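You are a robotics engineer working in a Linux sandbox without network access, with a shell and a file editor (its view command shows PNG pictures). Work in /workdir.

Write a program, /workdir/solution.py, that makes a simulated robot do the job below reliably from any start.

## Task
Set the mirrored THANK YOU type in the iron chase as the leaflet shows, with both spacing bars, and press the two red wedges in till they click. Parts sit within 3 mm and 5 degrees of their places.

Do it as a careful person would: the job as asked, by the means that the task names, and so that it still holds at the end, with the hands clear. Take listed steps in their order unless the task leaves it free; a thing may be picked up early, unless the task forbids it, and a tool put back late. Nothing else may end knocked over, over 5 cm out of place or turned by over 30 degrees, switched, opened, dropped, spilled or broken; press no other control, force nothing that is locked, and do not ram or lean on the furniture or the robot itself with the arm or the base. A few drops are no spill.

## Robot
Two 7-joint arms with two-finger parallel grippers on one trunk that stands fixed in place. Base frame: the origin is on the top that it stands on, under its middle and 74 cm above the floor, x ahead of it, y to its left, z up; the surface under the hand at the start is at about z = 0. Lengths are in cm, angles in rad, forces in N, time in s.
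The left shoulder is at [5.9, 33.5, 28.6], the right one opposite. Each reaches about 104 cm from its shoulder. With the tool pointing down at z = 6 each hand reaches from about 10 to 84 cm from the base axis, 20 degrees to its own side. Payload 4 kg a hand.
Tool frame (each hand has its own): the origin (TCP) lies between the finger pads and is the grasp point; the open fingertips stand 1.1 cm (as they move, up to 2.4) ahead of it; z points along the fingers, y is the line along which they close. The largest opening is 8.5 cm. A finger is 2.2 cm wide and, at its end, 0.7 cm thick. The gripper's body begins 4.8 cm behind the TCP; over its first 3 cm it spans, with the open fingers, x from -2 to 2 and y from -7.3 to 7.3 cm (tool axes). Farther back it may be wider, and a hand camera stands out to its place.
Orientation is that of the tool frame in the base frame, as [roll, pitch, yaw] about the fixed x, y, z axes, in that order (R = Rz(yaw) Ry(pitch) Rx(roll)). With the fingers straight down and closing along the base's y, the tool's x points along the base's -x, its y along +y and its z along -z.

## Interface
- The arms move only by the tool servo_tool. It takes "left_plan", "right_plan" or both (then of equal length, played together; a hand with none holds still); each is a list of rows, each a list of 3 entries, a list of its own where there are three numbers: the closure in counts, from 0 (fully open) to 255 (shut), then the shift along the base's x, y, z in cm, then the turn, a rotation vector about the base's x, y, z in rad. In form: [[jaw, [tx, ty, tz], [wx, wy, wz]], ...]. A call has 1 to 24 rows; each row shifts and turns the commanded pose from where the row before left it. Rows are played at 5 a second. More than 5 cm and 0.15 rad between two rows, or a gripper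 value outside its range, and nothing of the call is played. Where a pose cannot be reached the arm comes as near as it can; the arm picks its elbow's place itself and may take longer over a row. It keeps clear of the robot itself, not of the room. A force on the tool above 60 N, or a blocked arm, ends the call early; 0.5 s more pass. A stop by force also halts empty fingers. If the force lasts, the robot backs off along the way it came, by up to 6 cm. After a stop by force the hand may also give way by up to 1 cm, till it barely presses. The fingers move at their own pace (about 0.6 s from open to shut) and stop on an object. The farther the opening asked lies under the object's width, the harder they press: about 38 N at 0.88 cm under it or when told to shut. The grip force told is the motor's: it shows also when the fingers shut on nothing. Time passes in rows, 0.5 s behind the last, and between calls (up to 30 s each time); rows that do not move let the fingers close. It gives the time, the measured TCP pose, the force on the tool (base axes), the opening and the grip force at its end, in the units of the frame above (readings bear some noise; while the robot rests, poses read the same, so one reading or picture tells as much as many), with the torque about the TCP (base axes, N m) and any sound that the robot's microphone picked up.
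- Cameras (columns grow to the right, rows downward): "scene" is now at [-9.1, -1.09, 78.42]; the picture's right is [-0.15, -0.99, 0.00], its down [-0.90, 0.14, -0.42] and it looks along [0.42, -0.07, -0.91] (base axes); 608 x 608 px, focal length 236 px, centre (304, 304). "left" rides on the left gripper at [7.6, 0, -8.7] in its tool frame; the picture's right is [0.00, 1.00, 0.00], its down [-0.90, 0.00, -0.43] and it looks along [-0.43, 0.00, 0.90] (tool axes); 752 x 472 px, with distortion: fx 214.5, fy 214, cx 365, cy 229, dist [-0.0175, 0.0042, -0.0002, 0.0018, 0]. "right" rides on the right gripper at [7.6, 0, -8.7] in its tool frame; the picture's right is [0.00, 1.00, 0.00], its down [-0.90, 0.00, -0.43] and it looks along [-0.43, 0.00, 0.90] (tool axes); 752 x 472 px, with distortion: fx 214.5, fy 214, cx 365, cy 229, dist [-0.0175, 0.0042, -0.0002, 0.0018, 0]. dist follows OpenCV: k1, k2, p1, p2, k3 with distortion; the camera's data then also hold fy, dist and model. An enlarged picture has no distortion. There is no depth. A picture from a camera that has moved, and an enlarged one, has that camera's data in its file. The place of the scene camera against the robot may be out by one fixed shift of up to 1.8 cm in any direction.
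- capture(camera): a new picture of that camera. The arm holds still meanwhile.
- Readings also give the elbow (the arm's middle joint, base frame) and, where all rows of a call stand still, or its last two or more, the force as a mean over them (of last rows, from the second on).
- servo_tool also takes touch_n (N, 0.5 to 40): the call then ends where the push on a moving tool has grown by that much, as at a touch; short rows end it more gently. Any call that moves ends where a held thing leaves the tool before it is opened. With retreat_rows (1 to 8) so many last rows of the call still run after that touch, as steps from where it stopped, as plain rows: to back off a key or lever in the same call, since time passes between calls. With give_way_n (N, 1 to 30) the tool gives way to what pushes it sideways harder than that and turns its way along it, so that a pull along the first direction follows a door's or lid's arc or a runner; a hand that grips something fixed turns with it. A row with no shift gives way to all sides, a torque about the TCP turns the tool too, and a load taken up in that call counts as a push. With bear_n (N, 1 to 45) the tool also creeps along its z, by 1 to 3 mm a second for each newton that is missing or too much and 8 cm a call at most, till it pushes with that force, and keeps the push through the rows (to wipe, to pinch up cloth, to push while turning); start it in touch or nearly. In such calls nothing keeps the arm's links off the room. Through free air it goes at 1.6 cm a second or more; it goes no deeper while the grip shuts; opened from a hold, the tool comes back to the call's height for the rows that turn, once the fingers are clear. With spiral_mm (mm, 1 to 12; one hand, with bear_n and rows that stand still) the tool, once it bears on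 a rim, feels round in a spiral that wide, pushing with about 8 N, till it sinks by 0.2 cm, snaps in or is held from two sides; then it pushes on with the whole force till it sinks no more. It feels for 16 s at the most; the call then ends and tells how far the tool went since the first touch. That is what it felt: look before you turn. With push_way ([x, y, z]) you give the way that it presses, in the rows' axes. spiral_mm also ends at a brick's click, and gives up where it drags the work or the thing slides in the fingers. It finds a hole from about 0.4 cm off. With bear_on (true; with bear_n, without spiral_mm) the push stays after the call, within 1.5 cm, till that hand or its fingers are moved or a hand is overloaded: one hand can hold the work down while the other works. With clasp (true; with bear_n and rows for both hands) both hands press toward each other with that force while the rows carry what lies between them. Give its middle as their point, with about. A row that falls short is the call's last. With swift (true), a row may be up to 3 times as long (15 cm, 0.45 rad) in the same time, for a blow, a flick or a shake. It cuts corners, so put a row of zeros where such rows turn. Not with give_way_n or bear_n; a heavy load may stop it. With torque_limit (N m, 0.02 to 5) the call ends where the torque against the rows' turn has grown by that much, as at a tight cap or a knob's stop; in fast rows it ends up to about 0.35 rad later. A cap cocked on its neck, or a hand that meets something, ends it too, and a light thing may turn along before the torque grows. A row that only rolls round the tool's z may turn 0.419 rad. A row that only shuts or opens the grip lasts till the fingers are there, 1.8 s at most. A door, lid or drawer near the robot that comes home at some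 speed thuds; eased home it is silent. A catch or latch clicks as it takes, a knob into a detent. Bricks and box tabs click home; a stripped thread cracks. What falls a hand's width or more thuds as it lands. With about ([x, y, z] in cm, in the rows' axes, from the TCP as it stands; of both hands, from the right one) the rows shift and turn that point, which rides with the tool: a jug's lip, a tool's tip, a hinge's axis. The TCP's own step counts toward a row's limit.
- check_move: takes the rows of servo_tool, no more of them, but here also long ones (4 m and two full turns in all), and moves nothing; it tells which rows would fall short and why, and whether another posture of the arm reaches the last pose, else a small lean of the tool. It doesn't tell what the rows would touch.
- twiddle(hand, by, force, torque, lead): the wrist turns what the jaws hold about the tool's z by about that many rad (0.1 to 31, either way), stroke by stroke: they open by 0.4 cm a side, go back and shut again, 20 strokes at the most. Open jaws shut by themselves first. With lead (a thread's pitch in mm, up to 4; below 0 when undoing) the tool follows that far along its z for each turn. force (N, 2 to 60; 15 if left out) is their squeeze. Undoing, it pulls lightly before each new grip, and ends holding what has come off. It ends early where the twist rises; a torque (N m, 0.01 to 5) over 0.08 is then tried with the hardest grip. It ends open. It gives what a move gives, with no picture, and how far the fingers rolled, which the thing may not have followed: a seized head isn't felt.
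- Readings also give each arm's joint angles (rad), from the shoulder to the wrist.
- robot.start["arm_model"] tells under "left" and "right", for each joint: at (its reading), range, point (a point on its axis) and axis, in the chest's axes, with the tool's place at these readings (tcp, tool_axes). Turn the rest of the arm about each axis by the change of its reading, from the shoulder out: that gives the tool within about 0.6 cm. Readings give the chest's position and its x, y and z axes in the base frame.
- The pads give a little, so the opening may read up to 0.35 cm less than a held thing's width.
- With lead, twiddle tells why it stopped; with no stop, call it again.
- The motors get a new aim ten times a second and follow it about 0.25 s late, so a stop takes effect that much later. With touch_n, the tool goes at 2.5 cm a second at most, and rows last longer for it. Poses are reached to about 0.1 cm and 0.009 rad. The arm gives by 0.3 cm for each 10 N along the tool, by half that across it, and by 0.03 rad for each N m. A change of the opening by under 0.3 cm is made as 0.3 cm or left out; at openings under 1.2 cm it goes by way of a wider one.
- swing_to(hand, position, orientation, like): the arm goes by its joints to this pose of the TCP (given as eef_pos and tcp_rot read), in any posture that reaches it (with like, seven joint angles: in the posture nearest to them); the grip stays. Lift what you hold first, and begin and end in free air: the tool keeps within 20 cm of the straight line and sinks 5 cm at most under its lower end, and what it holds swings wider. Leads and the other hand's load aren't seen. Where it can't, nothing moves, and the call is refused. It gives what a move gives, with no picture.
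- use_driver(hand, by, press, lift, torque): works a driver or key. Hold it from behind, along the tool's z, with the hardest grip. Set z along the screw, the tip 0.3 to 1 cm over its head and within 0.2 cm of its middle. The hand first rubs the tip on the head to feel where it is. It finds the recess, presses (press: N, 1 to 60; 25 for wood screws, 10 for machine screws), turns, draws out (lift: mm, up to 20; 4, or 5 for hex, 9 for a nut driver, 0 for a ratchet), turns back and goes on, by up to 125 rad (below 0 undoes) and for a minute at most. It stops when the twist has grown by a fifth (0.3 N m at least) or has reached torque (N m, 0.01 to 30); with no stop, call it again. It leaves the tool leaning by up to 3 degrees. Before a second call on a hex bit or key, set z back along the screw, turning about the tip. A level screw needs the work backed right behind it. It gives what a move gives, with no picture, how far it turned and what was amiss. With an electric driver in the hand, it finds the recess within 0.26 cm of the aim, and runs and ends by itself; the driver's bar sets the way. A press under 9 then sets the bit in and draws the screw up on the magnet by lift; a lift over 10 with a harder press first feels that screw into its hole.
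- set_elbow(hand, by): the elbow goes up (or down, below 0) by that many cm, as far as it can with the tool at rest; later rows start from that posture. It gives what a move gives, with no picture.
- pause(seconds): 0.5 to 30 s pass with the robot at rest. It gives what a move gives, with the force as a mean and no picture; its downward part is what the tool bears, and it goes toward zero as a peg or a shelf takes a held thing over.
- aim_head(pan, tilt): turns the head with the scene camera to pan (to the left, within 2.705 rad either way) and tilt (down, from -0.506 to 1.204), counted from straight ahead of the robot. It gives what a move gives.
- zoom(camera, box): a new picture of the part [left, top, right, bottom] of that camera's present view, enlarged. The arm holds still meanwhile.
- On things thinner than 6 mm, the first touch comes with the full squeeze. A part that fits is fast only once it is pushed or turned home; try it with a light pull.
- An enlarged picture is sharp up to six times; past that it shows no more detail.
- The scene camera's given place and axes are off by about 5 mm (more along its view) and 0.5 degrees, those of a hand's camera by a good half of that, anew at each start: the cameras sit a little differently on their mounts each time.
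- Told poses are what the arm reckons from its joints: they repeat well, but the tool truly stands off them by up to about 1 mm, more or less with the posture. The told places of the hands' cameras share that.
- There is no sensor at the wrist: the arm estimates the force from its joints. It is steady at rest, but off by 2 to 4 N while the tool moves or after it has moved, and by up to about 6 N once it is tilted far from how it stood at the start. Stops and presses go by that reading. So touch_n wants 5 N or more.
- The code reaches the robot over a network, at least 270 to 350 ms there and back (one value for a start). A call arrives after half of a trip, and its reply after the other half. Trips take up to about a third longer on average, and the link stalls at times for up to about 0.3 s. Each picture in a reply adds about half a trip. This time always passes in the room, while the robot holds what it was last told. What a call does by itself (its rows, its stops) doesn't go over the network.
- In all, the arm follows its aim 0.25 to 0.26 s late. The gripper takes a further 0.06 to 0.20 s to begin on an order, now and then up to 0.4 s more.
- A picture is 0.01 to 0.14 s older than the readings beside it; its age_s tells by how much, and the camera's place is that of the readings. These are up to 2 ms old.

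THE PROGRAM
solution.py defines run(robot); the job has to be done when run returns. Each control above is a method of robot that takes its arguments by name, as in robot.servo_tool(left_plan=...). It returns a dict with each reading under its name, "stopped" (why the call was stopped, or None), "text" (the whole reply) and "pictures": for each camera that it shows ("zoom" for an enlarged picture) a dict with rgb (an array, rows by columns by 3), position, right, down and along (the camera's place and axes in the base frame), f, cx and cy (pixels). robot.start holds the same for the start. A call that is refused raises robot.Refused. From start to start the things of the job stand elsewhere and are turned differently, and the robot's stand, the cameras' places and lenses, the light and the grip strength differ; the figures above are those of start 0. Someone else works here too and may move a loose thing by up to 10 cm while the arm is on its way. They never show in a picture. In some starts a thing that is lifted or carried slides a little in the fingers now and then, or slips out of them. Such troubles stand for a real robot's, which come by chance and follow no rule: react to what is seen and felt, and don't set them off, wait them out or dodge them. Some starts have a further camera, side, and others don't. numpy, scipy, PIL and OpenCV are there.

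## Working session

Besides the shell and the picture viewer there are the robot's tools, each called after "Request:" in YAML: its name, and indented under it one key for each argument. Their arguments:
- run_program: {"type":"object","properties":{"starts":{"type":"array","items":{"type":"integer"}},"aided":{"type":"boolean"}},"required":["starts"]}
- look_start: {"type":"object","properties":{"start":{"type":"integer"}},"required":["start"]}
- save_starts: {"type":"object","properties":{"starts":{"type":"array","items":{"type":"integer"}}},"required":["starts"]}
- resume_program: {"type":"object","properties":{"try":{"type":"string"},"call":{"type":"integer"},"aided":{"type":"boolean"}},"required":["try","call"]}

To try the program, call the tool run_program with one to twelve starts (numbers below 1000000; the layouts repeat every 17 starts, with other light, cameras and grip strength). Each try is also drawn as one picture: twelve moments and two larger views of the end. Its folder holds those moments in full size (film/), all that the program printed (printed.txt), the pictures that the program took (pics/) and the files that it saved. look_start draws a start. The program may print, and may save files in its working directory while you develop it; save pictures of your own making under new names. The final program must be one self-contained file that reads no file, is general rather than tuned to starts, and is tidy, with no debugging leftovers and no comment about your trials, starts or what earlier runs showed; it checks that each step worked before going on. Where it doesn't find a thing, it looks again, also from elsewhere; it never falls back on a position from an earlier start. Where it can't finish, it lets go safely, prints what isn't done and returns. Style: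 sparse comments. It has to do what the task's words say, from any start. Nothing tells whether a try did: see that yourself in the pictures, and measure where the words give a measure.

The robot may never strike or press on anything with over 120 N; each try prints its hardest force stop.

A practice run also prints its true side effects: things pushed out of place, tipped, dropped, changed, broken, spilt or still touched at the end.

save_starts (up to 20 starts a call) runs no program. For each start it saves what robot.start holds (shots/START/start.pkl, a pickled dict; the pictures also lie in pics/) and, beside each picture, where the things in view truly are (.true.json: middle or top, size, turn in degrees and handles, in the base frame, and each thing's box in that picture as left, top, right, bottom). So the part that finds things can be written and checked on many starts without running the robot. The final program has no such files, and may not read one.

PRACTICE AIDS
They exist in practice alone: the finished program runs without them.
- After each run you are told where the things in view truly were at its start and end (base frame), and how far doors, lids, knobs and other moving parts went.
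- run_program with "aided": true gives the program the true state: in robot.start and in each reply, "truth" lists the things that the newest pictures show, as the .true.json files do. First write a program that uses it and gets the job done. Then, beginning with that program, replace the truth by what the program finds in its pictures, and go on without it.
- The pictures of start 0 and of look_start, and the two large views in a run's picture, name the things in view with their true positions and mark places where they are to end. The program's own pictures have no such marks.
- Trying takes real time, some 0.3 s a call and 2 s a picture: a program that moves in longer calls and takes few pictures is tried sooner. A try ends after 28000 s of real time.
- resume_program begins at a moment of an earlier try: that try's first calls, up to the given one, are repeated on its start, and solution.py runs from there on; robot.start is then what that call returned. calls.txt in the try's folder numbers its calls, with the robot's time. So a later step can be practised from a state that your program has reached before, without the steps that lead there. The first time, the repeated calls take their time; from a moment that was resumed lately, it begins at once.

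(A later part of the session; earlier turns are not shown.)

```bash
cd /workdir && cat src/g_job.py; cat dev/dbg.py
```

```text
# ---------------------------------------------------------------- the job

LOOK_RISE = 4.5
TILTS = (0.0, 0.15, -0.15, 0.3, -0.3, 0.45, -0.45)
BAR_GAP = 1.25
IN_CHASE = np.array([1, 1, 0.01, 0.002, 0.002, 0.2])


class Hold:
    """A way for an arm to hold a part; grip is the tool's pose in the part's frame."""

    def __init__(self, arm, shape, quarter, tilt, depth):
        self.arm, self.shape, self.tilt, self.key = arm, shape, tilt, (arm.side, quarter % 2, tilt)
        self.width = shape.size[1 - quarter % 2]
        lean = 1.1 * math.sin(tilt)
        tips = pose(yaw=quarter * math.pi / 2) @ tool_pose((lean, 0, shape.height - depth + abs(lean)), 0, tilt)
        self.grip = tips @ pose((0, 0, -tip_reach(self.width)))
        order = [1, 0, 2, 4, 3, 5] if quarter % 2 else slice(None)
        self.firm = np.array([0.5, 0.02, 0.002, 0.001, 0.001, 0.003])[order]
        self.slid = np.array([0.5, 0.02, 0.3, 0.001, 0.2, 0.003])[order]
        self.part = None

    @property
    def opening(self):
        return self.width + (1.3 if self.arm.calibrated else 1.8)

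    @property
    def tips(self):
        """How high the fingertips are over the part's foot."""
        return carry(self.grip, fingertips(self.width))[:, 2].min()


def alike(shape, frame):
    return [frame @ pose(yaw=k * math.pi) for k in range(shape.symmetry)]


class Job(Bench):

    # ---- choosing how

    def hindrance(self, hold, frame, heights):
        """How awkward it is to have a part at a pose in this hold."""
        arm, tool = hold.arm, frame @ hold.grip
        if not (arm.can_reach(tool) and arm.can_reach(raised(tool, LOOK_RISE))):
            return math.inf
        swivel = max(0.0, abs(arm.coordinates(tool)[5]) - 1.6)
        bearing = arm.bearing(tool[:3, 3])
        elbow = arm.shoulder[1] + 14 * math.sin(bearing) + 16 * swivel * abs(math.cos(bearing))
        return (intrusion(heights, carry(tool, hand_points(hold.opening))) + 1.5 * swivel
                + 2 * max(0.0, elbow + 8 - self.table.wall) * (swivel > 0))

    def setting_holds(self, slot):
        """The holds in which a part can go into its slot, with their costs."""
        shape, ground = slot.shape, self.table.heights([])
        depth = max(0.6, FLOOR + shape.height - slot.tips)
        found = []
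        for arm, quarter, tilt in itertools.product(self.arms, range(0, 4, 1 if shape is WEDGE else 2), TILTS):
            hold = Hold(arm, shape, quarter, tilt, depth)
            cost = self.hindrance(hold, self.chase @ slot.pose, ground) + 5 * abs(tilt) + 40 * abs(tilt) ** 3
            if cost < math.inf:
                found.append((cost + 1.5 * (not arm.calibrated) + 0.5 * (arm is self.right), hold))
        return found

    def best_pick(self, holds, part, frame, heights):
        options = [(cost + self.hindrance(hold, place, heights) + 8 * part.failed.count(hold.key), hold, place)
                   for cost, hold in holds for place in alike(part.shape, frame)]
        return min(options, key=lambda option: option[0], default=(math.inf, None, None))

    def free_spots(self, part, near):
        """Places where a part can be put down, nearest first."""
        room = shrunk(self.heights(part) < 0.1, part.shape.radius + 2.5) & shrunk(self.table.free, part.shape.radius + 4)
        places = CELLS[::4, ::4][room[::4, ::4]]
        found = []
        for place in places[np.argsort(np.linalg.norm(places - near * [1, 1, 0], axis=1))]:
            if len(found) < 16 and 15 < place[0] < 44 and all(np.linalg.norm(place - other) > 5 for other in found):
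                found.append(place)
        return found

    def best_relay(self, holds, part, heights):
        """The best way to move a part to where it can be taken for setting: (cost, hold, from, to)."""
        shape = part.shape
        carriers = []
        for arm, quarter, tilt in itertools.product(self.arms, range(0, 4, 2 if shape is BAR else 1), TILTS + (0.6, -0.6, 0.75, -0.75)):
            hold = Hold(arm, shape, quarter, tilt, min(1.5, shape.height - 0.35))
            cost = self.hindrance(hold, part.pose, heights) + 4 * abs(tilt) + 8 * part.failed.count(hold.key)
            if cost < math.inf:
                carriers.append((cost, hold))
        carriers = sorted(carriers, key=lambda c: c[0])[:6]
        holds = sorted(holds, key=lambda c: c[0])[:8]
        best = (math.inf, None, None, None)
        for place, yaw in itertools.product(self.free_spots(part, (part.pose + self.chase)[:3, 3] / 2), np.arange(8)):
            frame = pose(place, yaw=yaw * math.pi / 4)
            cost, hold = min(((c + self.hindrance(h, frame, heights), h) for c, h in carriers),
                             key=lambda c: c[0], default=(math.inf, None))
            cost += 0.03 * (gap(frame, part.pose) + gap(frame, self.chase))
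            if cost < best[0]:
                cost += self.best_pick(holds, Part(shape, frame, 1), frame, heights)[0]
                if cost < best[0]:
                    best = (cost, hold, part.pose, frame)
        return best

    def choose(self, slot):
        """Which part to take and how: (part, hold, its pose, where to put it down on the way or None)."""
        holds = self.setting_holds(slot)
        options = []
        for part in (p for p in self.loose if p.shape is slot.shape):
            heights, doubt = self.heights(part), 30 * max(0.0, SURE + 0.05 - part.quality)
            cost, hold, frame = self.best_pick(holds, part, part.pose, heights)
            options.append((cost + doubt, part, hold, frame, None))
            if cost > min((c for c, _ in holds), default=math.inf) + 4 and part.pose[2, 3] < 0.1:
                cost, hold, frame, stop = self.best_relay(holds, part, heights)
                options.append((cost + doubt + 3, part, hold, frame, stop))
        cost, *choice = min(options, key=lambda option: option[0])
        if cost == math.inf:
            raise Trouble(f"the {slot.shape.name} is out of reach")
        log("PLAN", slot.shape.name, choice[1].key, "cost", round(cost, 1), ps(choice[2]), "via " + ps(choice[3]) if choice[3] is not None else "")  #DBG
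        return choice

    # ---- taking a part

    def pick(self, part, hold, frame):
        arm, shape = hold.arm, part.shape
        self.travel(arm, raised(frame @ hold.grip, LOOK_RISE), hold.opening)
        picture = arm.look_at(carry(frame, shape.hull(1.5)))
        sighting = identify(picture, frame[:3, 3], slack=self.slack(arm))
        if sighting is None or sighting.support < FOUND:
            log("  gone", sighting and (sighting.shape.name, sighting.support))  #DBG
            self.loose.remove(part)
            raise Trouble(f"the {shape.name} is not where it was")
        seen = pose([*sighting.pose[:2, 3], frame[2, 3]], yaw=heading(sighting.pose))
        seen = min(alike(sighting.shape, seen), key=lambda f: abs(wrap(heading(f) - heading(frame))))
        part.shape, part.pose, part.quality = sighting.shape, seen, sighting.support
        log("  close", part.shape.name, ps(seen), round(sighting.support, 2), level=2)  #DBG
        if part.shape is not shape or gap(seen, frame) > 1.5 or abs(wrap(heading(seen) - heading(frame))) > 0.2:
            raise Trouble(f"the {shape.name} has moved")
        part.failed.append(hold.key)
        grasp = seen @ hold.grip
        arm.move(raised(grasp, 2.3))
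        if arm.feel(grasp) and arm.pose[2, 3] > grasp[2, 3] + 0.15:
            raise Trouble(f"a finger met something at the {shape.name}")
        arm.grip(hold.width - 1.0)
        log("  width", arm.width, hold.width, "dz", round(arm.pose[2, 3] - grasp[2, 3], 2), level=2)  #DBG
        if not -0.4 < arm.width - hold.width < 0.25:
            raise Trouble(f"the grip missed the {shape.name}")
        self.loose.remove(part)
        part.failed.pop()
        arm.load, hold.part = hold, part
        hold.grip = raised(hold.grip, arm.pose[2, 3] - grasp[2, 3])

    def sight_load(self, arm, others=()):
        """Measure how the part sits between the fingers. Gives its pose."""
        load = arm.load
        if arm.width < load.width - 0.5:
            raise Trouble(f"the {load.shape.name} has slipped out")
        guess = arm.pose @ inverse(load.grip)
        picture, shape = arm.look_at(carry(guess, load.shape.hull(0.8))), load.shape.among(guess, others)
        firm, slid = (locate(picture, shape, guess, 0.8, 0.0, slack) for slack in (load.firm, load.slid))
        lead = inverse(guess) @ slid.pose
        lead0 = inverse(guess) @ firm.pose  #DBG
        log("  in hand", lead0[:3, 3], round(firm.support, 2), "free", lead[:3, 3], rotvec(lead[:3, :3]), round(slid.support, 2), level=2 if firm.support > .8 and np.abs(lead[:3, 3]).max() < .15 else 1)  #DBG
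        moved = abs(lead[2, 3]) > 0.3 or np.linalg.norm(rotvec(lead[:3, :3])) * load.shape.radius > 0.12
        sighting = slid if slid.support > firm.support + (-0.05 if moved else 0.15) else firm
        if sighting.support < 0.5:
            raise Trouble(f"the {load.shape.name} is not as it was in the fingers")
        load.grip = inverse(sighting.pose) @ arm.pose
        return sighting.pose

    def let_go(self, arm, by):
        arm.grip(arm.load.width + by)
        arm.load = None
        arm.move(raised(arm.aim, LOOK_RISE), step=1.5)

    def put_down(self, arm, frame):
        load = arm.load
        self.travel(arm, raised(frame, CARRY_Z) @ load.grip)
        with contextlib.suppress(Trouble):
            self.sight_load(arm)
        arm.feel(raised(frame, 0.03) @ load.grip)
        if (arm.pose @ inverse(load.grip))[2, 3] > 0.9:
            self.table.mark_taken(footprint(carry(frame, load.shape.hull(1.0))))
            raise Trouble("something stands in the way")
        self.let_go(arm, 1.3)
        load.part.pose, load.part.failed = frame, []
        self.loose.append(load.part)

    def put_aside(self, arm):
        load, heights = arm.load, self.heights()
        here = arm.pose @ inverse(load.grip)
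        frames = [pose(place, yaw=heading(here) + k * math.pi / 4)
                  for place in self.free_spots(load.part, here[:3, 3]) for k in range(8)]
        if not frames:
            raise Trouble("there is no room to put a part down")
        self.put_down(arm, min(frames, key=lambda f: self.hindrance(load, f, heights) + 0.1 * gap(f, here)))

    # ---- setting a part

    def tool_at(self, load, slot, x, y, z, pitch=0.0):
        """The tool's pose with the part that far off its slot and its foot at a height."""
        return self.chase @ shifted(slot.pose, (x, y, z - FLOOR)) @ pose(axes=turn([0, pitch, 0])) @ load.grip

    def way_in(self, load, slot, level):
        """Legs of part poses (x, y, z, pitch): down beside the slot, then against the wall and the neighbours."""
        if slot.shape is WEDGE:
            return [(0, 0, RIM + 0.4)], [(0, 0, level)]
        if slot.shape is BAR:
            side = max((-1, 1), key=lambda s: load.arm.can_reach(self.tool_at(load, slot, 0, -BAR_GAP, RIM, 0.07 * s)))
            return ([(-0.35 * side, -BAR_GAP, RIM + 0.8, 0.07 * side), (-0.35 * side, -BAR_GAP, RIM, 0.07 * side)],
                    [(0.17 * side, -BAR_GAP, RIM, 0.07 * side)], [(0.15 * side, -BAR_GAP, level)], [(0, -BAR_GAP, level)])
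        if slot.last:
            return ([(0.4, -0.3, RIM + 0.35)], [(-0.13, -0.3, RIM + 0.35)], [(-0.13, -0.3, level)],
                    [(-0.05, 0.13, level)])
        return [(0.4, -0.3, level)], [(-0.15, -0.3, level), (-0.15, 0.13, level)]

    def insert(self, arm, slot):
        """Bring the held part into the chase. Gives whether it is in."""
        load = arm.load
        first = self.way_in(load, slot, FLOOR)[0][0]
        self.travel(arm, self.tool_at(load, slot, *first[:2], CARRY_Z))
        self.sight_load(arm)
        self.sight_chase(arm)
        level = max(FLOOR + 0.12, slot.tips - load.tips)
        hover = self.tool_at(load, slot, *first[:2], CARRY_Z - 0.5)
        if level > RIM - 0.35 or np.linalg.norm(rotvec(hover[:3, :3] @ arm.aim[:3, :3].T)) > 0.3:
            raise Trouble(f"the {slot.shape.name} has slid too far in the fingers")
        arm.move(hover)
        for leg in self.way_in(load, slot, level):
            touched = arm.feel(*(self.tool_at(load, slot, *place) for place in leg), step=0.4)
            height = (arm.pose @ inverse(load.grip))[2, 3]
            off = inverse(self.chase @ slot.pose) @ arm.pose @ inverse(load.grip)  #DBG
            log("  leg", np.array(leg[-1]), "at", off[:3, 3] + [0, 0, FLOOR], arm.link.reading[arm.side + "_force"], level=1 if touched else 2)  #DBG
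            if touched and height > max(leg[-1][2] + 0.25, FLOOR + 0.55):
                log("TROUBLE caught")  #DBG
                return False
        feet = carry(self.sight_load(arm, [(CHASE, self.chase)] + self.contents()), slot.shape.corners[::2])
        log("  seat", ps(inverse(self.chase @ slot.pose) @ arm.pose @ inverse(load.grip)), feet[:, 2], level=2)  #DBG
        return feet[:, 2].max() < RIM - 0.15

    def shut_fingers(self, slot, x, y, z, tool):
        """A pose of the shut hand, turned like a given one, with its lowest tip at a place near the slot."""
        tips = carry(pose(axes=tool[:3, :3]), fingertips(0))
        return pose(carry(self.chase, (slot.pose[0, 3] + x, slot.pose[1, 3] + y, z))
                    - [*tips.mean(0)[:2], tips[:, 2].min()], tool[:3, :3])

    def push_bar(self, arm, slot, tool):
        """Slide the bar home with the shut fingers, which may have to ride just over the rim."""
        behind, height = -(BAR.size[1] / 2 + 0.75), RIM - 0.5
        arm.opening = 0
        arm.move(self.shut_fingers(slot, 0, behind - BAR_GAP - 0.5, 3.6, tool))
        arm.grip(0)
        low = self.shut_fingers(slot, 0, behind - BAR_GAP - 0.5, height, tool)
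        arm.feel(low, step=0.3)
        rise = arm.pose[2, 3] + 0.1 - low[2, 3]
        log("  pusher at", height + rise, arm.link.reading[arm.side + "_force"], level=2)  #DBG
        if height + rise < FLOOR + BAR.height - 0.05:
            arm.move(raised(low, rise))
            arm.feel(self.shut_fingers(slot, 0, behind + 0.15, height + rise, tool), step=0.3)
            log("  pushed", carry(inverse(self.chase @ slot.pose), arm.pose[:3, 3]), arm.link.reading[arm.side + "_force"], level=2)  #DBG
            arm.move(raised(shifted(arm.aim, -0.45 * self.chase[:3, 1]), 0.5))
        arm.move(raised(arm.aim, 2.0), tool, step=1.5)

    def press_wedge(self, arm, slot, tool, force):
        """Press with the shut fingers. Gives how far the wedge's top still stands proud."""
        top = FLOOR + WEDGE.height
        arm.opening = 0
        arm.move(self.shut_fingers(slot, 0, 0, top + 1.5, tool))
        arm.grip(0)
        arm.feel(self.shut_fingers(slot, 0, 0, top - 2.0, tool), step=0.2, force=force)
        proud = carry(arm.pose, fingertips(0))[:, 2].min() - top
        log("  pressed", round(proud, 2), arm.link.reading[arm.side + "_force"])  #DBG
        arm.move(tool, step=1.5)
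        return proud

    def sight_slot(self, arm, slot, picture=None):
        frame = self.chase @ slot.pose
        picture = picture or arm.look_at(carry(frame, slot.shape.hull(1.5)))
        shape = slot.shape.among(frame, [(CHASE, self.chase)] + self.contents(slot))
        sighting = locate(picture, shape, frame, 1.4, 0.2, IN_CHASE)
        log("  SET", slot.shape.name, ps(inverse(frame) @ sighting.pose), round(sighting.support, 2))  #DBG
        return sighting

    def sits_home(self, slot, sighting):
        off = inverse(self.chase @ slot.pose) @ sighting.pose
        return sighting.support >= 0.6 and np.abs(carry(off, slot.shape.corners) - slot.shape.corners).max() < 0.25

    def inspect(self, arm, slot):
        """See where the part of a slot stands, from the side as well if it does not seem to be home."""
        sightings = [self.sight_slot(arm, slot)]
        for _, view in self.vantages(arm, (self.chase @ slot.pose)[:3, 3], 10.0)[:3]:
            if self.sits_home(slot, sightings[-1]):
                return sightings[-1]
            if sum(s.support >= SURE for s in sightings) < 2:
                self.travel(arm, view, OPEN)
                sightings.append(self.sight_slot(arm, slot))
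        return max(sightings, key=lambda s: (self.sits_home(slot, s), s.support))

    def finish_part(self, arm, slot, clicks):
        """Push a released part home where it needs that, and check it."""
        tool = arm.aim
        for force in (30, 40, 40):
            if slot.shape is BAR:
                self.travel(arm, tool)
                self.push_bar(arm, slot, tool)
            if slot.shape is WEDGE:
                self.travel(arm, tool)
                self.press_wedge(arm, slot, tool, force)
            arm.grip(max(arm.opening, 5.0))
            sighting = self.inspect(arm, slot)
            slot.done = self.sits_home(slot, sighting) and (slot.shape is not WEDGE or self.link.clicks > clicks)
            if slot.done or slot.shape not in (BAR, WEDGE) or sighting.support < 0.6:
                break
        if not slot.done:
            if sighting.support >= FOUND:
                self.loose.append(Part(slot.shape, sighting.pose, sighting.support))
            raise Trouble(f"the {slot.shape.name} is not in its place")

    def fill(self, slot):
        if not any(p.shape is slot.shape for p in self.loose):
            self.search(slot.shape)
        part, hold, frame, stop = self.choose(slot)
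        arm, clicks = hold.arm, self.link.clicks
        if stop is None and not arm.calibrated:
            self.calibrate(arm)
        self.pick(part, hold, frame)
        if stop is not None:
            return self.put_down(arm, stop)
        if not any(self.insert(arm, slot) for _ in range(3)):
            raise Trouble(f"the {slot.shape.name} does not go in")
        self.let_go(arm, 0.6 if slot.shape is BAR else 0.9)
        self.finish_part(arm, slot, clicks)

    # ---- when a step fails

    def search(self, shape):
        self.survey(lambda count: any(p.shape is shape for p in self.loose))
        if not any(p.shape is shape for p in self.loose):
            raise Trouble(f"the {shape.name} was not found")

    def recover(self):
        """Get the working hand empty and clear, and look at what lies under it."""
        arm = self.right if self.parked is self.left else self.left
        if arm.load and arm.width < arm.load.width - 0.5:
            arm.load = None
        if arm.load:
            return self.put_aside(arm)
        place = arm.aim[:3, 3] * [1, 1, 0]
        arm.grip(max(arm.opening, arm.width + 0.8))
        arm.move(raised(arm.aim, max(0.5, 9 - arm.aim[2, 3])), step=1.5)
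        for _, view in self.vantages(arm, place, 20.0)[:1]:
            self.travel(arm, view, OPEN)
        self.look_round(arm, 0.3, place)

    def work_on(self, slot):
        for _ in range(8):
            try:
                self.fill(slot)
            except Trouble as trouble:
                log("TROUBLE", trouble)  #DBG
                self.reason = str(trouble)
                for _ in range(3):
                    try:
                        self.recover()
                        break
                    except Trouble as trouble:
                        log("TROUBLE in recovery", trouble)  #DBG
            if slot.done:
                return
        raise Trouble(self.reason)

    def check_all(self):
        arm = self.right if self.parked is self.left else self.left
        self.travel(arm, self.vantages(arm, self.chase[:3, 3], 10.0)[0][1], OPEN)
        picture = self.sight_chase(arm).picture
        return [slot for slot in self.slots if not self.sits_home(slot, self.sight_slot(arm, slot, picture))]


def run(robot):
    job = Job(robot)
    try:
        job.first_look()
        save_map(job)  #DBG
        for slot in job.slots:
            job.work_on(slot)
        log("END off:", [s.shape.name for s in job.check_all()])
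    except Trouble as trouble:
        log("END", trouble)
    job.park(job.left)
    job.park(job.right)


LEVEL = 2
CLOCK = [None]
BENCH = []
np.set_printoptions(precision=2, suppress=True, linewidth=220)
_LOG = []
def log(*a, level=1):
    line = " ".join([("%6.1f" % CLOCK[0].reading["time"] if CLOCK[0] else "") + (" " if level == 1 else "~")] + [str(x) for x in a])
    if level <= LEVEL:
        if CLOCK[0] is None:
            print(line)
        else:
            with open("log.txt", "a") as f:
                f.write("%4d" % CLOCK[0].count + line + "\n")
            if str(a[0]).startswith(("END",)): print(line[:150])
def ps(T): return f"[{T[0,3]:.2f} {T[1,3]:.2f} {T[2,3]:.2f} yaw {math.degrees(heading(T)):.1f} tilt {math.degrees(math.acos(min(1,T[2,2]))):.1f}]"
_init, _call, _zoom, _over = Link.__init__, Link.call, Link.zoom, Link.overview
def _new(self, robot):
    _init(self, robot); CLOCK[0] = self; self.count = 0
def _c(self, control, **k):
    self.count += 1
    r = _call(self, control, **k)
    t = self.reading["text"]
    for l in t.splitlines():
        if l.startswith("heard"): log("  HEARD", l[:200])
    if BENCH and BENCH[0].table.free.any() and self.reading["left_elbow"][1] + 8 > BENCH[0].table.wall: log("  ELBOW", self.reading["left_elbow"], "wall", BENCH[0].table.wall)
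    return r
def _z(self, *a):
    self.count += 1
    return _zoom(self, *a)
def _o(self):
    self.count += 1
    return _over(self)
Link.__init__, Link.call, Link.zoom, Link.overview = _new, _c, _z, _o
_clear = Arm.clear_of_robot
def _cl(self, poses):
    self.link.count += 1
    return _clear(self, poses)
Arm.clear_of_robot = _cl
def save_map(b, name="map.png"):
    cv2.imwrite(name, cv2.resize(cv2.applyColorMap(np.uint8(np.clip(b.heights() * 8, 0, 255)), cv2.COLORMAP_JET)[::-1, ::-1], None, fx=2, fy=2))
import pickle
_look, _locate, _identify = Arm.look_at, locate, identify
def _lk(self, points=None):
    p = _look(self, points); p.tag = dict(call=self.link.count, tool=self.pose, width=self.width, side=self.side)
    return p
Arm.look_at = _lk
def _dump(kind, picture, s, **more):
    if CLOCK[0] is not None and hasattr(picture, "tag"):
        with open("fits.pkl", "ab") as f:
            pickle.dump(dict(picture.tag, kind=kind, camera=picture.camera, told=picture.told, name=s and s.shape.name, pose=s and s.pose, support=s and s.support,
                             among=s and [(o.name, into) for o, into in s.shape.neighbours], **more), f)
def locate(picture, shape, guess, *a, **k):
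    s = _locate(picture, shape, guess, *a, **k); _dump("locate", picture, s, guess=guess, args=a, kw=k)
    return s
def identify(picture, place, *a, **k):
    s = _identify(picture, place, *a, **k); _dump("identify", picture, s, guess=place, args=a, kw=k)
    return s

_bi = Bench.__init__
def _nb(self, robot):
    _bi(self, robot); BENCH.append(self)
Bench.__init__ = _nb
```

```bash
cd /workdir && cat runs/013_start2/printed.txt | cut -c1-220; cat dev/e8.py; cat dev/lg.sh; cat dev/show.py; ls runs
```

```text
42.07686656584589 31.44159188081927 30.950003231017604 [ 6.   33.   28.58]
0          5.3 [-0.83  0.5  -0.31  2.02  0.25  0.66 -0.25] [19.1 48.1 65.6] [ 0.3  -0.68 -0.3 ]
  up       6.5 [-0.83  0.5  -0.31  2.02  0.25  0.66 -0.25] [18.99 48.09 65.69] [ 0.1  -0.28  0.2 ]
head pan, tilt: [0.74, 0.747]
-0.7       8.9 [-0.99  0.54 -0.53  2.01  0.42  0.7   0.29] [17.2  51.22 64.78] [-0.15  0.39 -0.15]
-1.3       11.1 [-1.09  0.58 -0.68  2.01  0.55  0.74  0.76] [16.   53.51 63.99] [0.26 0.15 0.11]
-1.8       13.4 [-1.18  0.64 -0.83  2.    0.66  0.8   1.16] [14.79 56.09 62.7 ] [ 0.2  -0.19 -0.14]
-2.2       15.4 [-1.23  0.68 -0.93  2.    0.74  0.84  1.48] [13.9  57.89 61.6 ] [0.22 0.53 0.27]
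-2.6       17.4 [-1.28  0.73 -1.02  2.    0.82  0.9   1.81] [13.09 59.81 60.31] [0.17 0.17 0.28]
  up       19.9 [-0.84  0.5  -0.32  2.02  0.25  0.66  2.36] [18.91 48.28 65.6 ] [ 0.27  0.17 -0.02]
down2      20.9 [-0.83  0.54 -0.3   2.04  0.27  0.6   2.34] [20.1  49.22 64.81] [-0.4  -0.32 -0.09]
up2        22.0 [-0.84  0.5  -0.33  2.02  0.25  0.66  2.36] [18.8  48.33 65.6 ] [ 0.23  0.06 -0.07]
0          27.4 [-0.29  0.49  0.43  2.04 -0.32  0.68  0.32] [25.09 39.18 65.6 ] [0.02 0.27 0.25]
  up       28.6 [-0.29  0.49  0.43  2.04 -0.31  0.68  0.32] [25.09 39.18 65.6 ] [0.02 0.27 0.25]
1.3        32.0 [-0.05  0.56  0.78  2.05 -0.57  0.76 -0.72] [28.69 34.91 64.  ] [-0.36 -0.55 -0.34]
1.8        34.0 [ 0.04  0.61  0.91  2.05 -0.67  0.81 -1.12] [30.4  32.91 62.9 ] [ 0.25 -0.34 -0.03]
2.6        36.7 [ 0.15  0.71  1.13  2.05 -0.82  0.93 -1.76] [33.7 29.7 60.1] [0.27 0.27 0.2 ]
  up       39.1 [-0.28  0.49  0.43  2.04 -0.31  0.68 -2.28] [25.11 39.18 65.59] [-0.03  0.07  0.3 ]
0          44.5 [-0.82  0.49 -0.3   2.02  0.24  0.65 -0.23] [19.01 47.91 65.69] [ 0.05 -0.47  0.08]
  up       45.6 [-0.82  0.49 -0.3   2.02  0.24  0.65 -0.23] [18.99 47.81 65.69] [ 0.15 -0.47  0.08]
far -1.5   48.9 [-1.17  0.95 -0.58  1.17  0.51  1.16  1.19] [18.81 64.6  53.19] [ 0.19  0.25 -0.24]
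  up       50.4 [-1.08  0.91 -0.37  1.18  0.32  1.11  1.3 ] [21.1  62.31 54.69] [ 0.09 -0.05 -0.04]
park       54.2 [-1.04 -0.02 -0.14  1.46  0.    1.71  0.01] [ 5.   32.4  70.61] [ 0.14 -0.04 -0.26]
  up       55.3 [-1.04 -0.02 -0.14  1.46  0.    1.71  0.01] [ 5.   32.4  70.61] [ 0.34  0.26 -0.56]
swing      56.8 [-1.04 -0.02 -0.14  1.46  0.    1.71  0.01] [ 5.   32.4  70.61] [ 0.34  0.26 -0.56]
head pan, tilt: [0.74, 0.747]
after      57.8 [-1.04 -0.02 -0.14  1.49  0.    1.68  0.01] [ 5.   32.4  70.61] [0.26 0.12 0.18]
Traceback (most recent call last):
  File "solution.py", line 1130, in run
    L.move(tool_pose(L.polar(38,-.6,10),-.6)); show('unpark'); up()
    ~~~~~~^^^^^^^^^^^^^^^^^^^^^^^^^^^^^^^^^^^
  File "solution.py", line 772, in move
    self.follow(self.route(goals, step))
    ~~~~~~~~~~~^^^^^^^^^^^^^^^^^^^^^^^^^
  File "solution.py", line 781, in follow
    raise Trouble(stopped or "the arm fell short")
<run_path>.Trouble: the arm fell short

def run(robot):
    np.set_printoptions(precision=2,suppress=True,linewidth=200)
    k=Link(robot); L,R=Arm(k,'left'),Arm(k,'right')
    def show(t,a=L):
        print(f'{t:10s}',k.reading['time'],a.angles,np.array(k.reading[a.side+'_elbow']),10*(a.pose[:3,3]-a.aim[:3,3]))
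    def up(a=L):
        try: k.call('set_elbow',hand=a.side,by=30)
        except robot.Refused as e: print('refused',e)
        show('  up',a)
    print(L.upper,L.fore,L.hand,L.shoulder)
    p=L.polar(38,.6,10)
    L.move(tool_pose(p,.6)); show('0'); up(); print(k.reading['text'].splitlines()[-1])
    for s in (-.7,-1.3,-1.8,-2.2,-2.6): L.move(tool_pose(p,.6+s)); show(str(s))
    up(); L.move(shifted(L.aim,[0,0,-2])); show('down2'); L.move(shifted(L.aim,[0,0,2])); show('up2')
    L.move(tool_pose(p,.6)); show('0'); up()
    for s in (1.3,1.8,2.6): L.move(tool_pose(p,.6+s)); show(str(s))
    up(); L.move(tool_pose(p,.6)); show('0'); up()
    L.move(tool_pose(L.polar(60,.9,10),.9-1.5)); show('far -1.5'); up()
    L.move(tool_pose(L.polar(30,.9,44),.9)); show('park'); up()
    T=L.aim
    k.call('swing_to',hand='left',position=T[:3,3].tolist(),orientation=Rotation.from_matrix(T[:3,:3]).as_euler('xyz').tolist(),like=[-.9,0,0,1.45,0,1.7,0]); show('swing'); print(k.reading['text'].splitlines()[-1])
    L.move(shifted(L.aim,[0,0,-1])); show('after')
    L.move(tool_pose(L.polar(38,-.6,10),-.6)); show('unpark'); up()
    show('R',R); up(R)
    R.move(tool_pose(R.polar(40,-.3,25),-.3)); show('R',R); up(R)
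#!/bin/bash
# lg.sh rundir : main log lines
grep -v -E "^ *[0-9]+ +[0-9.]+~" $1/log.txt | grep -v -E "found|  view|  chase None" | cut -c1-${2:-170}
from P import *
# show.py run cols scale call...
r=sys.argv[1]; F=fits(r) if os.path.exists(rundir(r)+'/fits.pkl') else []; ims=[]
for c in map(int,sys.argv[4:]):
    ds=[d for d in F if d['call']==c]
    ims.append(overlay(r,max(ds,key=lambda d:d['support'] or 0)) if ds else cv2.imread(picfile(r,c)))
mont(ims,int(sys.argv[2]),'/workdir/t.png',float(sys.argv[3]))
002_start4
003_start4
004_start13
006_start5
007_start4
008_start4
009_start0
009_start9
010_start0
011_start0
012_start1
012_start2
012_start3
012_start4
013_start2
```

```bash
cd /workdir && bash dev/lg.sh runs/012_start3 170 | head -150
```

```text
  14   0.0    chase ('[31.65 57.14 -0.07 yaw -90.0 tilt 0.5]', 0.7964601516723633)
  15   0.0    chase ('[31.46 42.18 0.36 yaw 0.7 tilt 1.1]', 0.30527639389038086)
  34  54.5    chase ('[30.46 56.29 -0.23 yaw -90.2 tilt 0.1]', 0.981510579586029)
 138 217.9  PLAN K ('left', 0, 0.0) cost 1.9 [31.34 80.65 0.00 yaw 159.2 tilt 0.0] 
 142 239.9    chase [31.75 56.56 -0.21 yaw -90.2 tilt 0.2] 0.91
 145 246.8    chase [30.49 56.64 -0.23 yaw -90.2 tilt 0.0] 0.83
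 148 253.8    chase [31.36 55.77 -0.22 yaw -90.2 tilt 0.1] 0.81
 148 253.8   mount left [ 563.   -104.43 -295.93    1.02    2.45    0.34] [31.11 56.37 -0.00 yaw -90.1 tilt 0.0] [('[31.12 56.36 -0.00 yaw -90.1 tilt 0.0]', 0.91), ('[31.
 158 275.8    in hand [ 0.07 -0.05  0.  ] 0.75 free [ 0.01 -0.05  0.06] [-0.    0.01  0.  ] 0.87
 167 289.1    SET K [0.06 -0.02 0.01 yaw 0.2 tilt 0.0] 0.93
 167 289.1  PLAN N ('left', 0, 0.0) cost 0.0 [40.06 73.61 0.00 yaw -46.5 tilt 0.0] 
 177 303.3    chase [31.12 56.36 -0.00 yaw -90.2 tilt 0.0] 0.63
 177 303.3  TROUBLE the chase is not where it was
 183 314.7  PLAN N ('left', 0, 0.0) cost 3.0 [41.00 70.00 0.00 yaw -90.0 tilt 0.0] 
 193 326.1    chase [31.10 56.33 -0.00 yaw -90.1 tilt 0.0] 0.73
 201 339.3    SET N [0.03 -0.00 0.01 yaw 0.1 tilt 0.0] 0.94
 201 339.3  PLAN A ('left', 0, 0.0) cost 0.0 [41.60 34.12 0.00 yaw 166.4 tilt 0.0] 
 211 356.1    chase [31.07 56.39 -0.00 yaw -90.1 tilt 0.0] 0.74
 219 369.4    SET A [0.08 0.01 0.00 yaw -0.1 tilt 0.0] 0.98
 219 369.4  PLAN H ('left', 0, 0.0) cost 0.0 [37.04 43.77 0.00 yaw 165.7 tilt 0.0] 
 229 386.4    chase [31.17 56.36 -0.00 yaw -90.2 tilt 0.0] 0.7
 237 399.8    SET H [0.04 -0.08 0.00 yaw -0.1 tilt 0.1] 0.95
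 237 399.8  PLAN T ('left', 0, 0.15) cost 0.9 [34.54 28.53 0.00 yaw 113.6 tilt 0.0] 
 244 414.2  TROUBLE the grip missed the T
 251 421.6  PLAN T ('left', 0, 0.0) cost 1.5 [41.96 29.35 0.00 yaw 114.8 tilt 0.0] 
 261 447.2    in hand [0.02 0.05 0.  ] 0.77 free [0.09 0.04 0.08] [-0.   -0.01 -0.  ] 0.97
 262 447.2    chase [31.16 56.37 -0.00 yaw -90.2 tilt 0.0] 0.83
 266 455.4     stop: stopped in row 5 (left hand): the force on the tool changed by as much as was asked; the commanded pose now li [0.2, -2.9, -2.2]
 266 455.4    leg [-0.13 -0.3   0.92] at [-0.04 -0.33  1.66] [0.2, -2.9, -2.2]
 266 455.4  TROUBLE caught
 272 462.0     stop: stopped in row 5 (left hand): the force on the tool changed by as much as was asked; the commanded pose now li [0.0, -1.1, 1.2]
 272 462.0    leg [ 0.4  -0.3   2.15] at [ 0.39 -0.26  2.93] [0.0, -1.1, 1.2]
 272 462.0  TROUBLE caught
 278 468.4     stop: stopped in row 5 (left hand): the force on the tool changed by as much as was asked; the commanded pose now li [1.0, -0.9, 0.9]
 278 468.4    leg [ 0.4  -0.3   2.15] at [ 0.41 -0.33  2.92] [1.0, -0.9, 0.9]
 278 468.4  TROUBLE caught
 278 468.4  TROUBLE the T does not go in
 284 479.2  PLAN T ('left', 0, 0.0) cost 0.7 [35.00 42.00 0.00 yaw -45.3 tilt 0.0] 
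 295 496.8    chase [31.10 56.39 -0.00 yaw -90.1 tilt 0.0] 0.8
 297 501.0     stop: stopped in row 5 (left hand): the force on the tool changed by as much as was asked; the commanded pose now li [1.4, -0.7, 0.8]
 297 501.0    leg [ 0.4  -0.3   2.15] at [ 0.35 -0.26  3.08] [1.4, -0.7, 0.8]
 297 501.0  TROUBLE caught
 301 502.9    chase [31.12 56.39 -0.00 yaw -90.1 tilt 0.0] 0.83
 303 507.1     stop: stopped in row 5 (left hand): the force on the tool changed by as much as was asked; the commanded pose now li [-0.7, -0.6, 1.5]
 303 507.1    leg [ 0.4  -0.3   2.15] at [ 0.41 -0.2   2.96] [-0.7, -0.6, 1.5]
 303 507.1  TROUBLE caught
 307 509.1    chase [31.11 56.37 -0.00 yaw -90.0 tilt 0.0] 0.81
 309 513.4     stop: stopped in row 5 (left hand): the force on the tool changed by as much as was asked; the commanded pose now li [-0.4, -1.5, 1.1]
 309 513.4    leg [ 0.4  -0.3   2.15] at [ 0.37 -0.26  2.95] [-0.4, -1.5, 1.1]
 309 513.4  TROUBLE caught
 309 513.4  TROUBLE the T does not go in
 315 523.3  PLAN T ('left', 0, 0.0) cost 0.0 [35.00 42.00 0.00 yaw -89.8 tilt 0.0] 
 325 533.8    chase [31.09 56.39 -0.00 yaw -90.0 tilt 0.0] 0.77
 327 538.3     stop: stopped in row 6 (left hand): the force on the tool changed by as much as was asked; the commanded pose now li [-0.7, -1.0, 2.1]
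 327 538.3    leg [ 0.4  -0.3   2.15] at [ 0.38 -0.26  2.87] [-0.7, -1.0, 2.1]
 327 538.3  TROUBLE caught
 331 540.2    chase [31.13 56.37 -0.00 yaw -90.1 tilt 0.0] 0.75
 333 544.5     stop: stopped in row 5 (left hand): the force on the tool changed by as much as was asked; the commanded pose now li [-0.3, -1.6, 2.4]
 333 544.5    leg [ 0.4  -0.3   2.15] at [ 0.42 -0.29  2.86] [-0.3, -1.6, 2.4]
 333 544.5  TROUBLE caught
 337 546.5    chase [31.11 56.38 -0.00 yaw -90.2 tilt 0.0] 0.84
 339 551.0     stop: stopped in row 6 (left hand): the force on the tool changed by as much as was asked; the commanded pose now li [0.6, -1.5, 1.3]
 339 551.0    leg [ 0.4  -0.3   2.15] at [ 0.41 -0.24  2.88] [0.6, -1.5, 1.3]
 339 551.0  TROUBLE caught
 339 551.0  TROUBLE the T does not go in
 345 560.9  PLAN T ('left', 0, 0.0) cost 0.0 [35.00 42.00 0.00 yaw -90.4 tilt 0.0] 
 355 571.7    chase [31.10 56.37 -0.00 yaw -90.1 tilt 0.0] 0.72
 357 575.9     stop: stopped in row 5 (left hand): the force on the tool changed by as much as was asked; the commanded pose now li [0.9, -1.3, 2.2]
 357 575.9    leg [ 0.4  -0.3   2.15] at [ 0.44 -0.26  2.86] [0.9, -1.3, 2.2]
 357 575.9  TROUBLE caught
 361 577.9    chase [31.08 56.39 -0.00 yaw -90.1 tilt 0.0] 0.83
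 363 582.4     stop: stopped in row 5 (left hand): the force on the tool changed by as much as was asked; the commanded pose now li [1.1, -0.1, 0.5]
 363 582.4    leg [ 0.4  -0.3   2.15] at [ 0.4  -0.22  2.87] [1.1, -0.1, 0.5]
 363 582.4  TROUBLE caught
 367 584.5    chase [31.08 56.37 -0.00 yaw -90.1 tilt 0.0] 0.84
 369 588.9     stop: stopped in row 5 (left hand): the force on the tool changed by as much as was asked; the commanded pose now li [0.9, -1.1, 0.4]
 369 588.9    leg [ 0.4  -0.3   2.15] at [ 0.41 -0.26  2.79] [0.9, -1.1, 0.4]
 369 588.9  TROUBLE caught
 369 588.9  TROUBLE the T does not go in
 375 598.4  PLAN T ('left', 0, 0.0) cost 0.7 [35.00 42.00 0.00 yaw -90.1 tilt 0.0] 
 385 609.0    chase [31.09 56.44 -0.00 yaw -90.0 tilt 0.0] 0.85
 387 613.3     stop: stopped in row 5 (left hand): the force on the tool changed by as much as was asked; the commanded pose now li [0.6, -1.1, -0.7]
 387 613.3    leg [ 0.4  -0.3   2.15] at [ 0.44 -0.31  2.81] [0.6, -1.1, -0.7]
 387 613.3  TROUBLE caught
 391 615.2    chase [31.14 56.36 -0.00 yaw -90.1 tilt 0.0] 0.76
 401 630.7    SET T [0.12 -0.11 0.00 yaw -1.6 tilt 0.0] 0.87
 401 630.7  PLAN bar ('left', 0, 0.0) cost 0.0 [44.14 50.57 0.00 yaw -93.1 tilt 0.0] 
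 411 643.0    chase [31.11 56.38 -0.00 yaw -90.2 tilt 0.0] 0.74
 430 674.7    SET bar [-0.01 -0.03 -0.00 yaw -0.1 tilt 0.0] 0.99
 430 674.7  PLAN heart ('left', 0, 0.0) cost 0.0 [26.93 74.37 0.00 yaw -73.8 tilt 0.0] 
 448 700.2    SET heart [0.03 -0.05 0.01 yaw -0.1 tilt 0.1] 0.9
 448 700.2  PLAN U ('left', 0, 0.0) cost 0.0 [15.65 64.05 0.00 yaw -54.5 tilt 0.0] 
 458 713.2    chase [31.16 56.35 -0.00 yaw -90.3 tilt 0.0] 0.83
 466 726.4    SET U [0.02 -0.07 -0.00 yaw -0.1 tilt 0.0] 0.93
 466 726.4  PLAN O ('left', 0, 0.0) cost 0.0 [38.49 83.34 0.00 yaw -132.2 tilt 0.0] 
 476 740.5    chase [31.07 56.35 -0.00 yaw -90.2 tilt 0.0] 0.78
 484 753.6    SET O [0.01 0.01 -0.00 yaw 0.0 tilt 0.1] 0.86
 484 753.6  PLAN Y ('left', 0, -0.15) cost 0.9 [16.58 53.72 0.00 yaw -102.4 tilt 0.0] 
 494 766.7    chase [31.08 56.38 -0.00 yaw -90.2 tilt 0.0] 0.8
 502 780.0    SET Y [0.07 0.01 0.00 yaw 0.0 tilt 0.0] 0.95
 502 780.0  PLAN star ('left', 0, 0.0) cost 0.1 [16.12 71.34 0.00 yaw -9.7 tilt 0.0] 
 512 796.5    chase [31.10 56.38 -0.00 yaw -90.0 tilt 0.0] 0.67
 512 796.5  TROUBLE the chase is not where it was
 518 808.2  PLAN star ('left', 0, 0.0) cost 0.0 [31.00 42.00 0.00 yaw -90.1 tilt 0.0] 
 528 819.7    chase [31.09 56.37 -0.00 yaw -90.2 tilt 0.0] 0.85
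 538 835.6    SET star [0.00 0.01 0.01 yaw -0.3 tilt 0.1] 0.99
 538 835.6  PLAN bar ('left', 0, 0.0) cost 3.3 [52.04 82.63 0.00 yaw -11.7 tilt 0.0] 
 545 847.4     go left [26.93 56.03  7.18] cost 4.9 top 12.2
 549 855.9    chase [31.12 56.38 -0.00 yaw -90.2 tilt 0.0] 0.83
 562 877.5     stop: stopped in row 10 (left hand): the force on the tool changed by as much as was asked; the commanded pose now l [-0.3, 0.9, -0.1]
 568 886.5    SET bar [0.01 -0.20 -0.00 yaw 0.4 tilt 0.0] 0.94
 568 886.5  PLAN wedge ('left', 0, 0.0) cost 0.0 [43.95 63.08 0.00 yaw -103.7 tilt 0.0] 
 577 899.6    in hand [ 0.03 -0.   -0.  ] 0.53 free [-0.23 -0.    0.26] [-0.    0.03  0.  ] 0.83
 581 906.1     stop: stopped in row 4 (left hand): the force on the tool changed by as much as was asked; the commanded pose now li [0.8, -1.2, -1.1]
 581 906.1    leg [0.   0.   1.11] at [ 0.01 -0.    1.98] [0.8, -1.2, -1.1]
 581 906.1  TROUBLE caught
 584 908.2    in hand [0.02 0.   0.  ] 0.71 free [0.02 0.   0.02] [-0.   -0.01  0.  ] 0.83
 588 914.6     stop: stopped in row 4 (left hand): the force on the tool changed by as much as was asked; the commanded pose now li [0.2, -0.2, -0.4]
 588 914.6    leg [0.   0.   1.11] at [ 0.   -0.05  1.94] [0.2, -0.2, -0.4]
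 588 914.6  TROUBLE caught
 591 916.5    in hand [0.04 0.   0.  ] 0.72 free [0.04 0.   0.04] [-0.   -0.03  0.  ] 0.83
 595 923.0     stop: stopped in row 4 (left hand): the force on the tool changed by as much as was asked; the commanded pose now li [-0.1, -0.2, -0.5]
 595 923.0    leg [0.   0.   1.11] at [-0.   -0.03  1.92] [-0.1, -0.2, -0.5]
 595 923.0  TROUBLE caught
 595 923.0  TROUBLE the wedge does not go in
 598 925.8    in hand [0. 0. 0.] 0.71 free [0.01 0.   0.03] [-0.   -0.04  0.  ] 0.83
 599 929.7     stop: stopped in row 10 (left hand): the force on the tool changed by as much as was asked; the commanded pose now l [0.2, -1.4, 0.8]
 601 933.4  PLAN wedge ('left', 1, 0.0) cost 1.6 [17.00 60.00 0.00 yaw -90.5 tilt 0.0] 
 622 967.2    HEARD heard: snap
 622 967.2     stop: stopped in row 17 (left hand): the force on the tool changed by as much as was asked; the commanded pose now l [0.7, -1.8, 0.9]
 622 967.2    pressed -0.0 [0.7, -1.8, 0.9]
 625 971.0    SET wedge [-0.04 -0.04 0.01 yaw -0.2 tilt 0.1] 1.0
 625 971.0  PLAN wedge ('left', 0, -0.3) cost 2.6 [24.15 38.17 0.00 yaw -162.5 tilt 0.0] 
 634 986.0    in hand [ 0.01 -0.    0.  ] 0.36 free [-0.22 -0.    0.21] [-0.    0.03  0.  ] 0.8
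 638 992.2     stop: stopped in row 4 (left hand): the force on the tool changed by as much as was asked; the commanded pose now li [0.6, -0.8, -0.6]
 638 992.2    leg [0.   0.   1.03] at [-0.01  0.04  1.93] [0.6, -0.8, -0.6]
 638 992.2  TROUBLE caught
 641 994.1    in hand [0.03 0.   0.  ] 0.66 free [0.04 0.   0.01] [-0.   -0.02  0.  ] 0.84
 6451000.4     stop: stopped in row 4 (left hand): the force on the tool changed by as much as was asked; the commanded pose now li [0.6, -0.1, 0.4]
 6451000.4    leg [0.   0.   1.03] at [-0.02  0.05  1.94] [0.6, -0.1, 0.4]
 6451000.4  TROUBLE caught
 6461000.4~    go left [26.08 53.13  7.79] cost 0.0 top 7.8
 6471002.4~    miss [-0.21 -0.37  0.05] [-0.93  0.52  0.07  2.13 -0.29  0.78 -0.34]
 6481002.4    in hand [ 0.04 -0.    0.  ] 0.53 free [0.03 0.   0.03] [-0.   -0.02  0.  ] 0.8
 6491002.4    chase [31.12 56.34 -0.00 yaw -90.3 tilt 0.0] 0.79
 6501005.0~    miss [-0.26  0.52 -0.06] [-0.92  0.53  0.07  2.15 -0.29  0.74 -0.34]
 6511007.1~   leg [0.  0.  2.2] at [0.08 0.01 2.2 ] [0.8, -0.6, 0.7]
 6521008.7     stop: stopped in row 3 (left hand): the force on the tool changed by as much as was asked; the commanded pose now li [0.6, -0.6, -1.3]
 6521008.7    leg [0.   0.   1.05] at [0.01 0.02 1.97] [0.6, -0.6, -1.3]
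 6521008.7  TROUBLE caught
```

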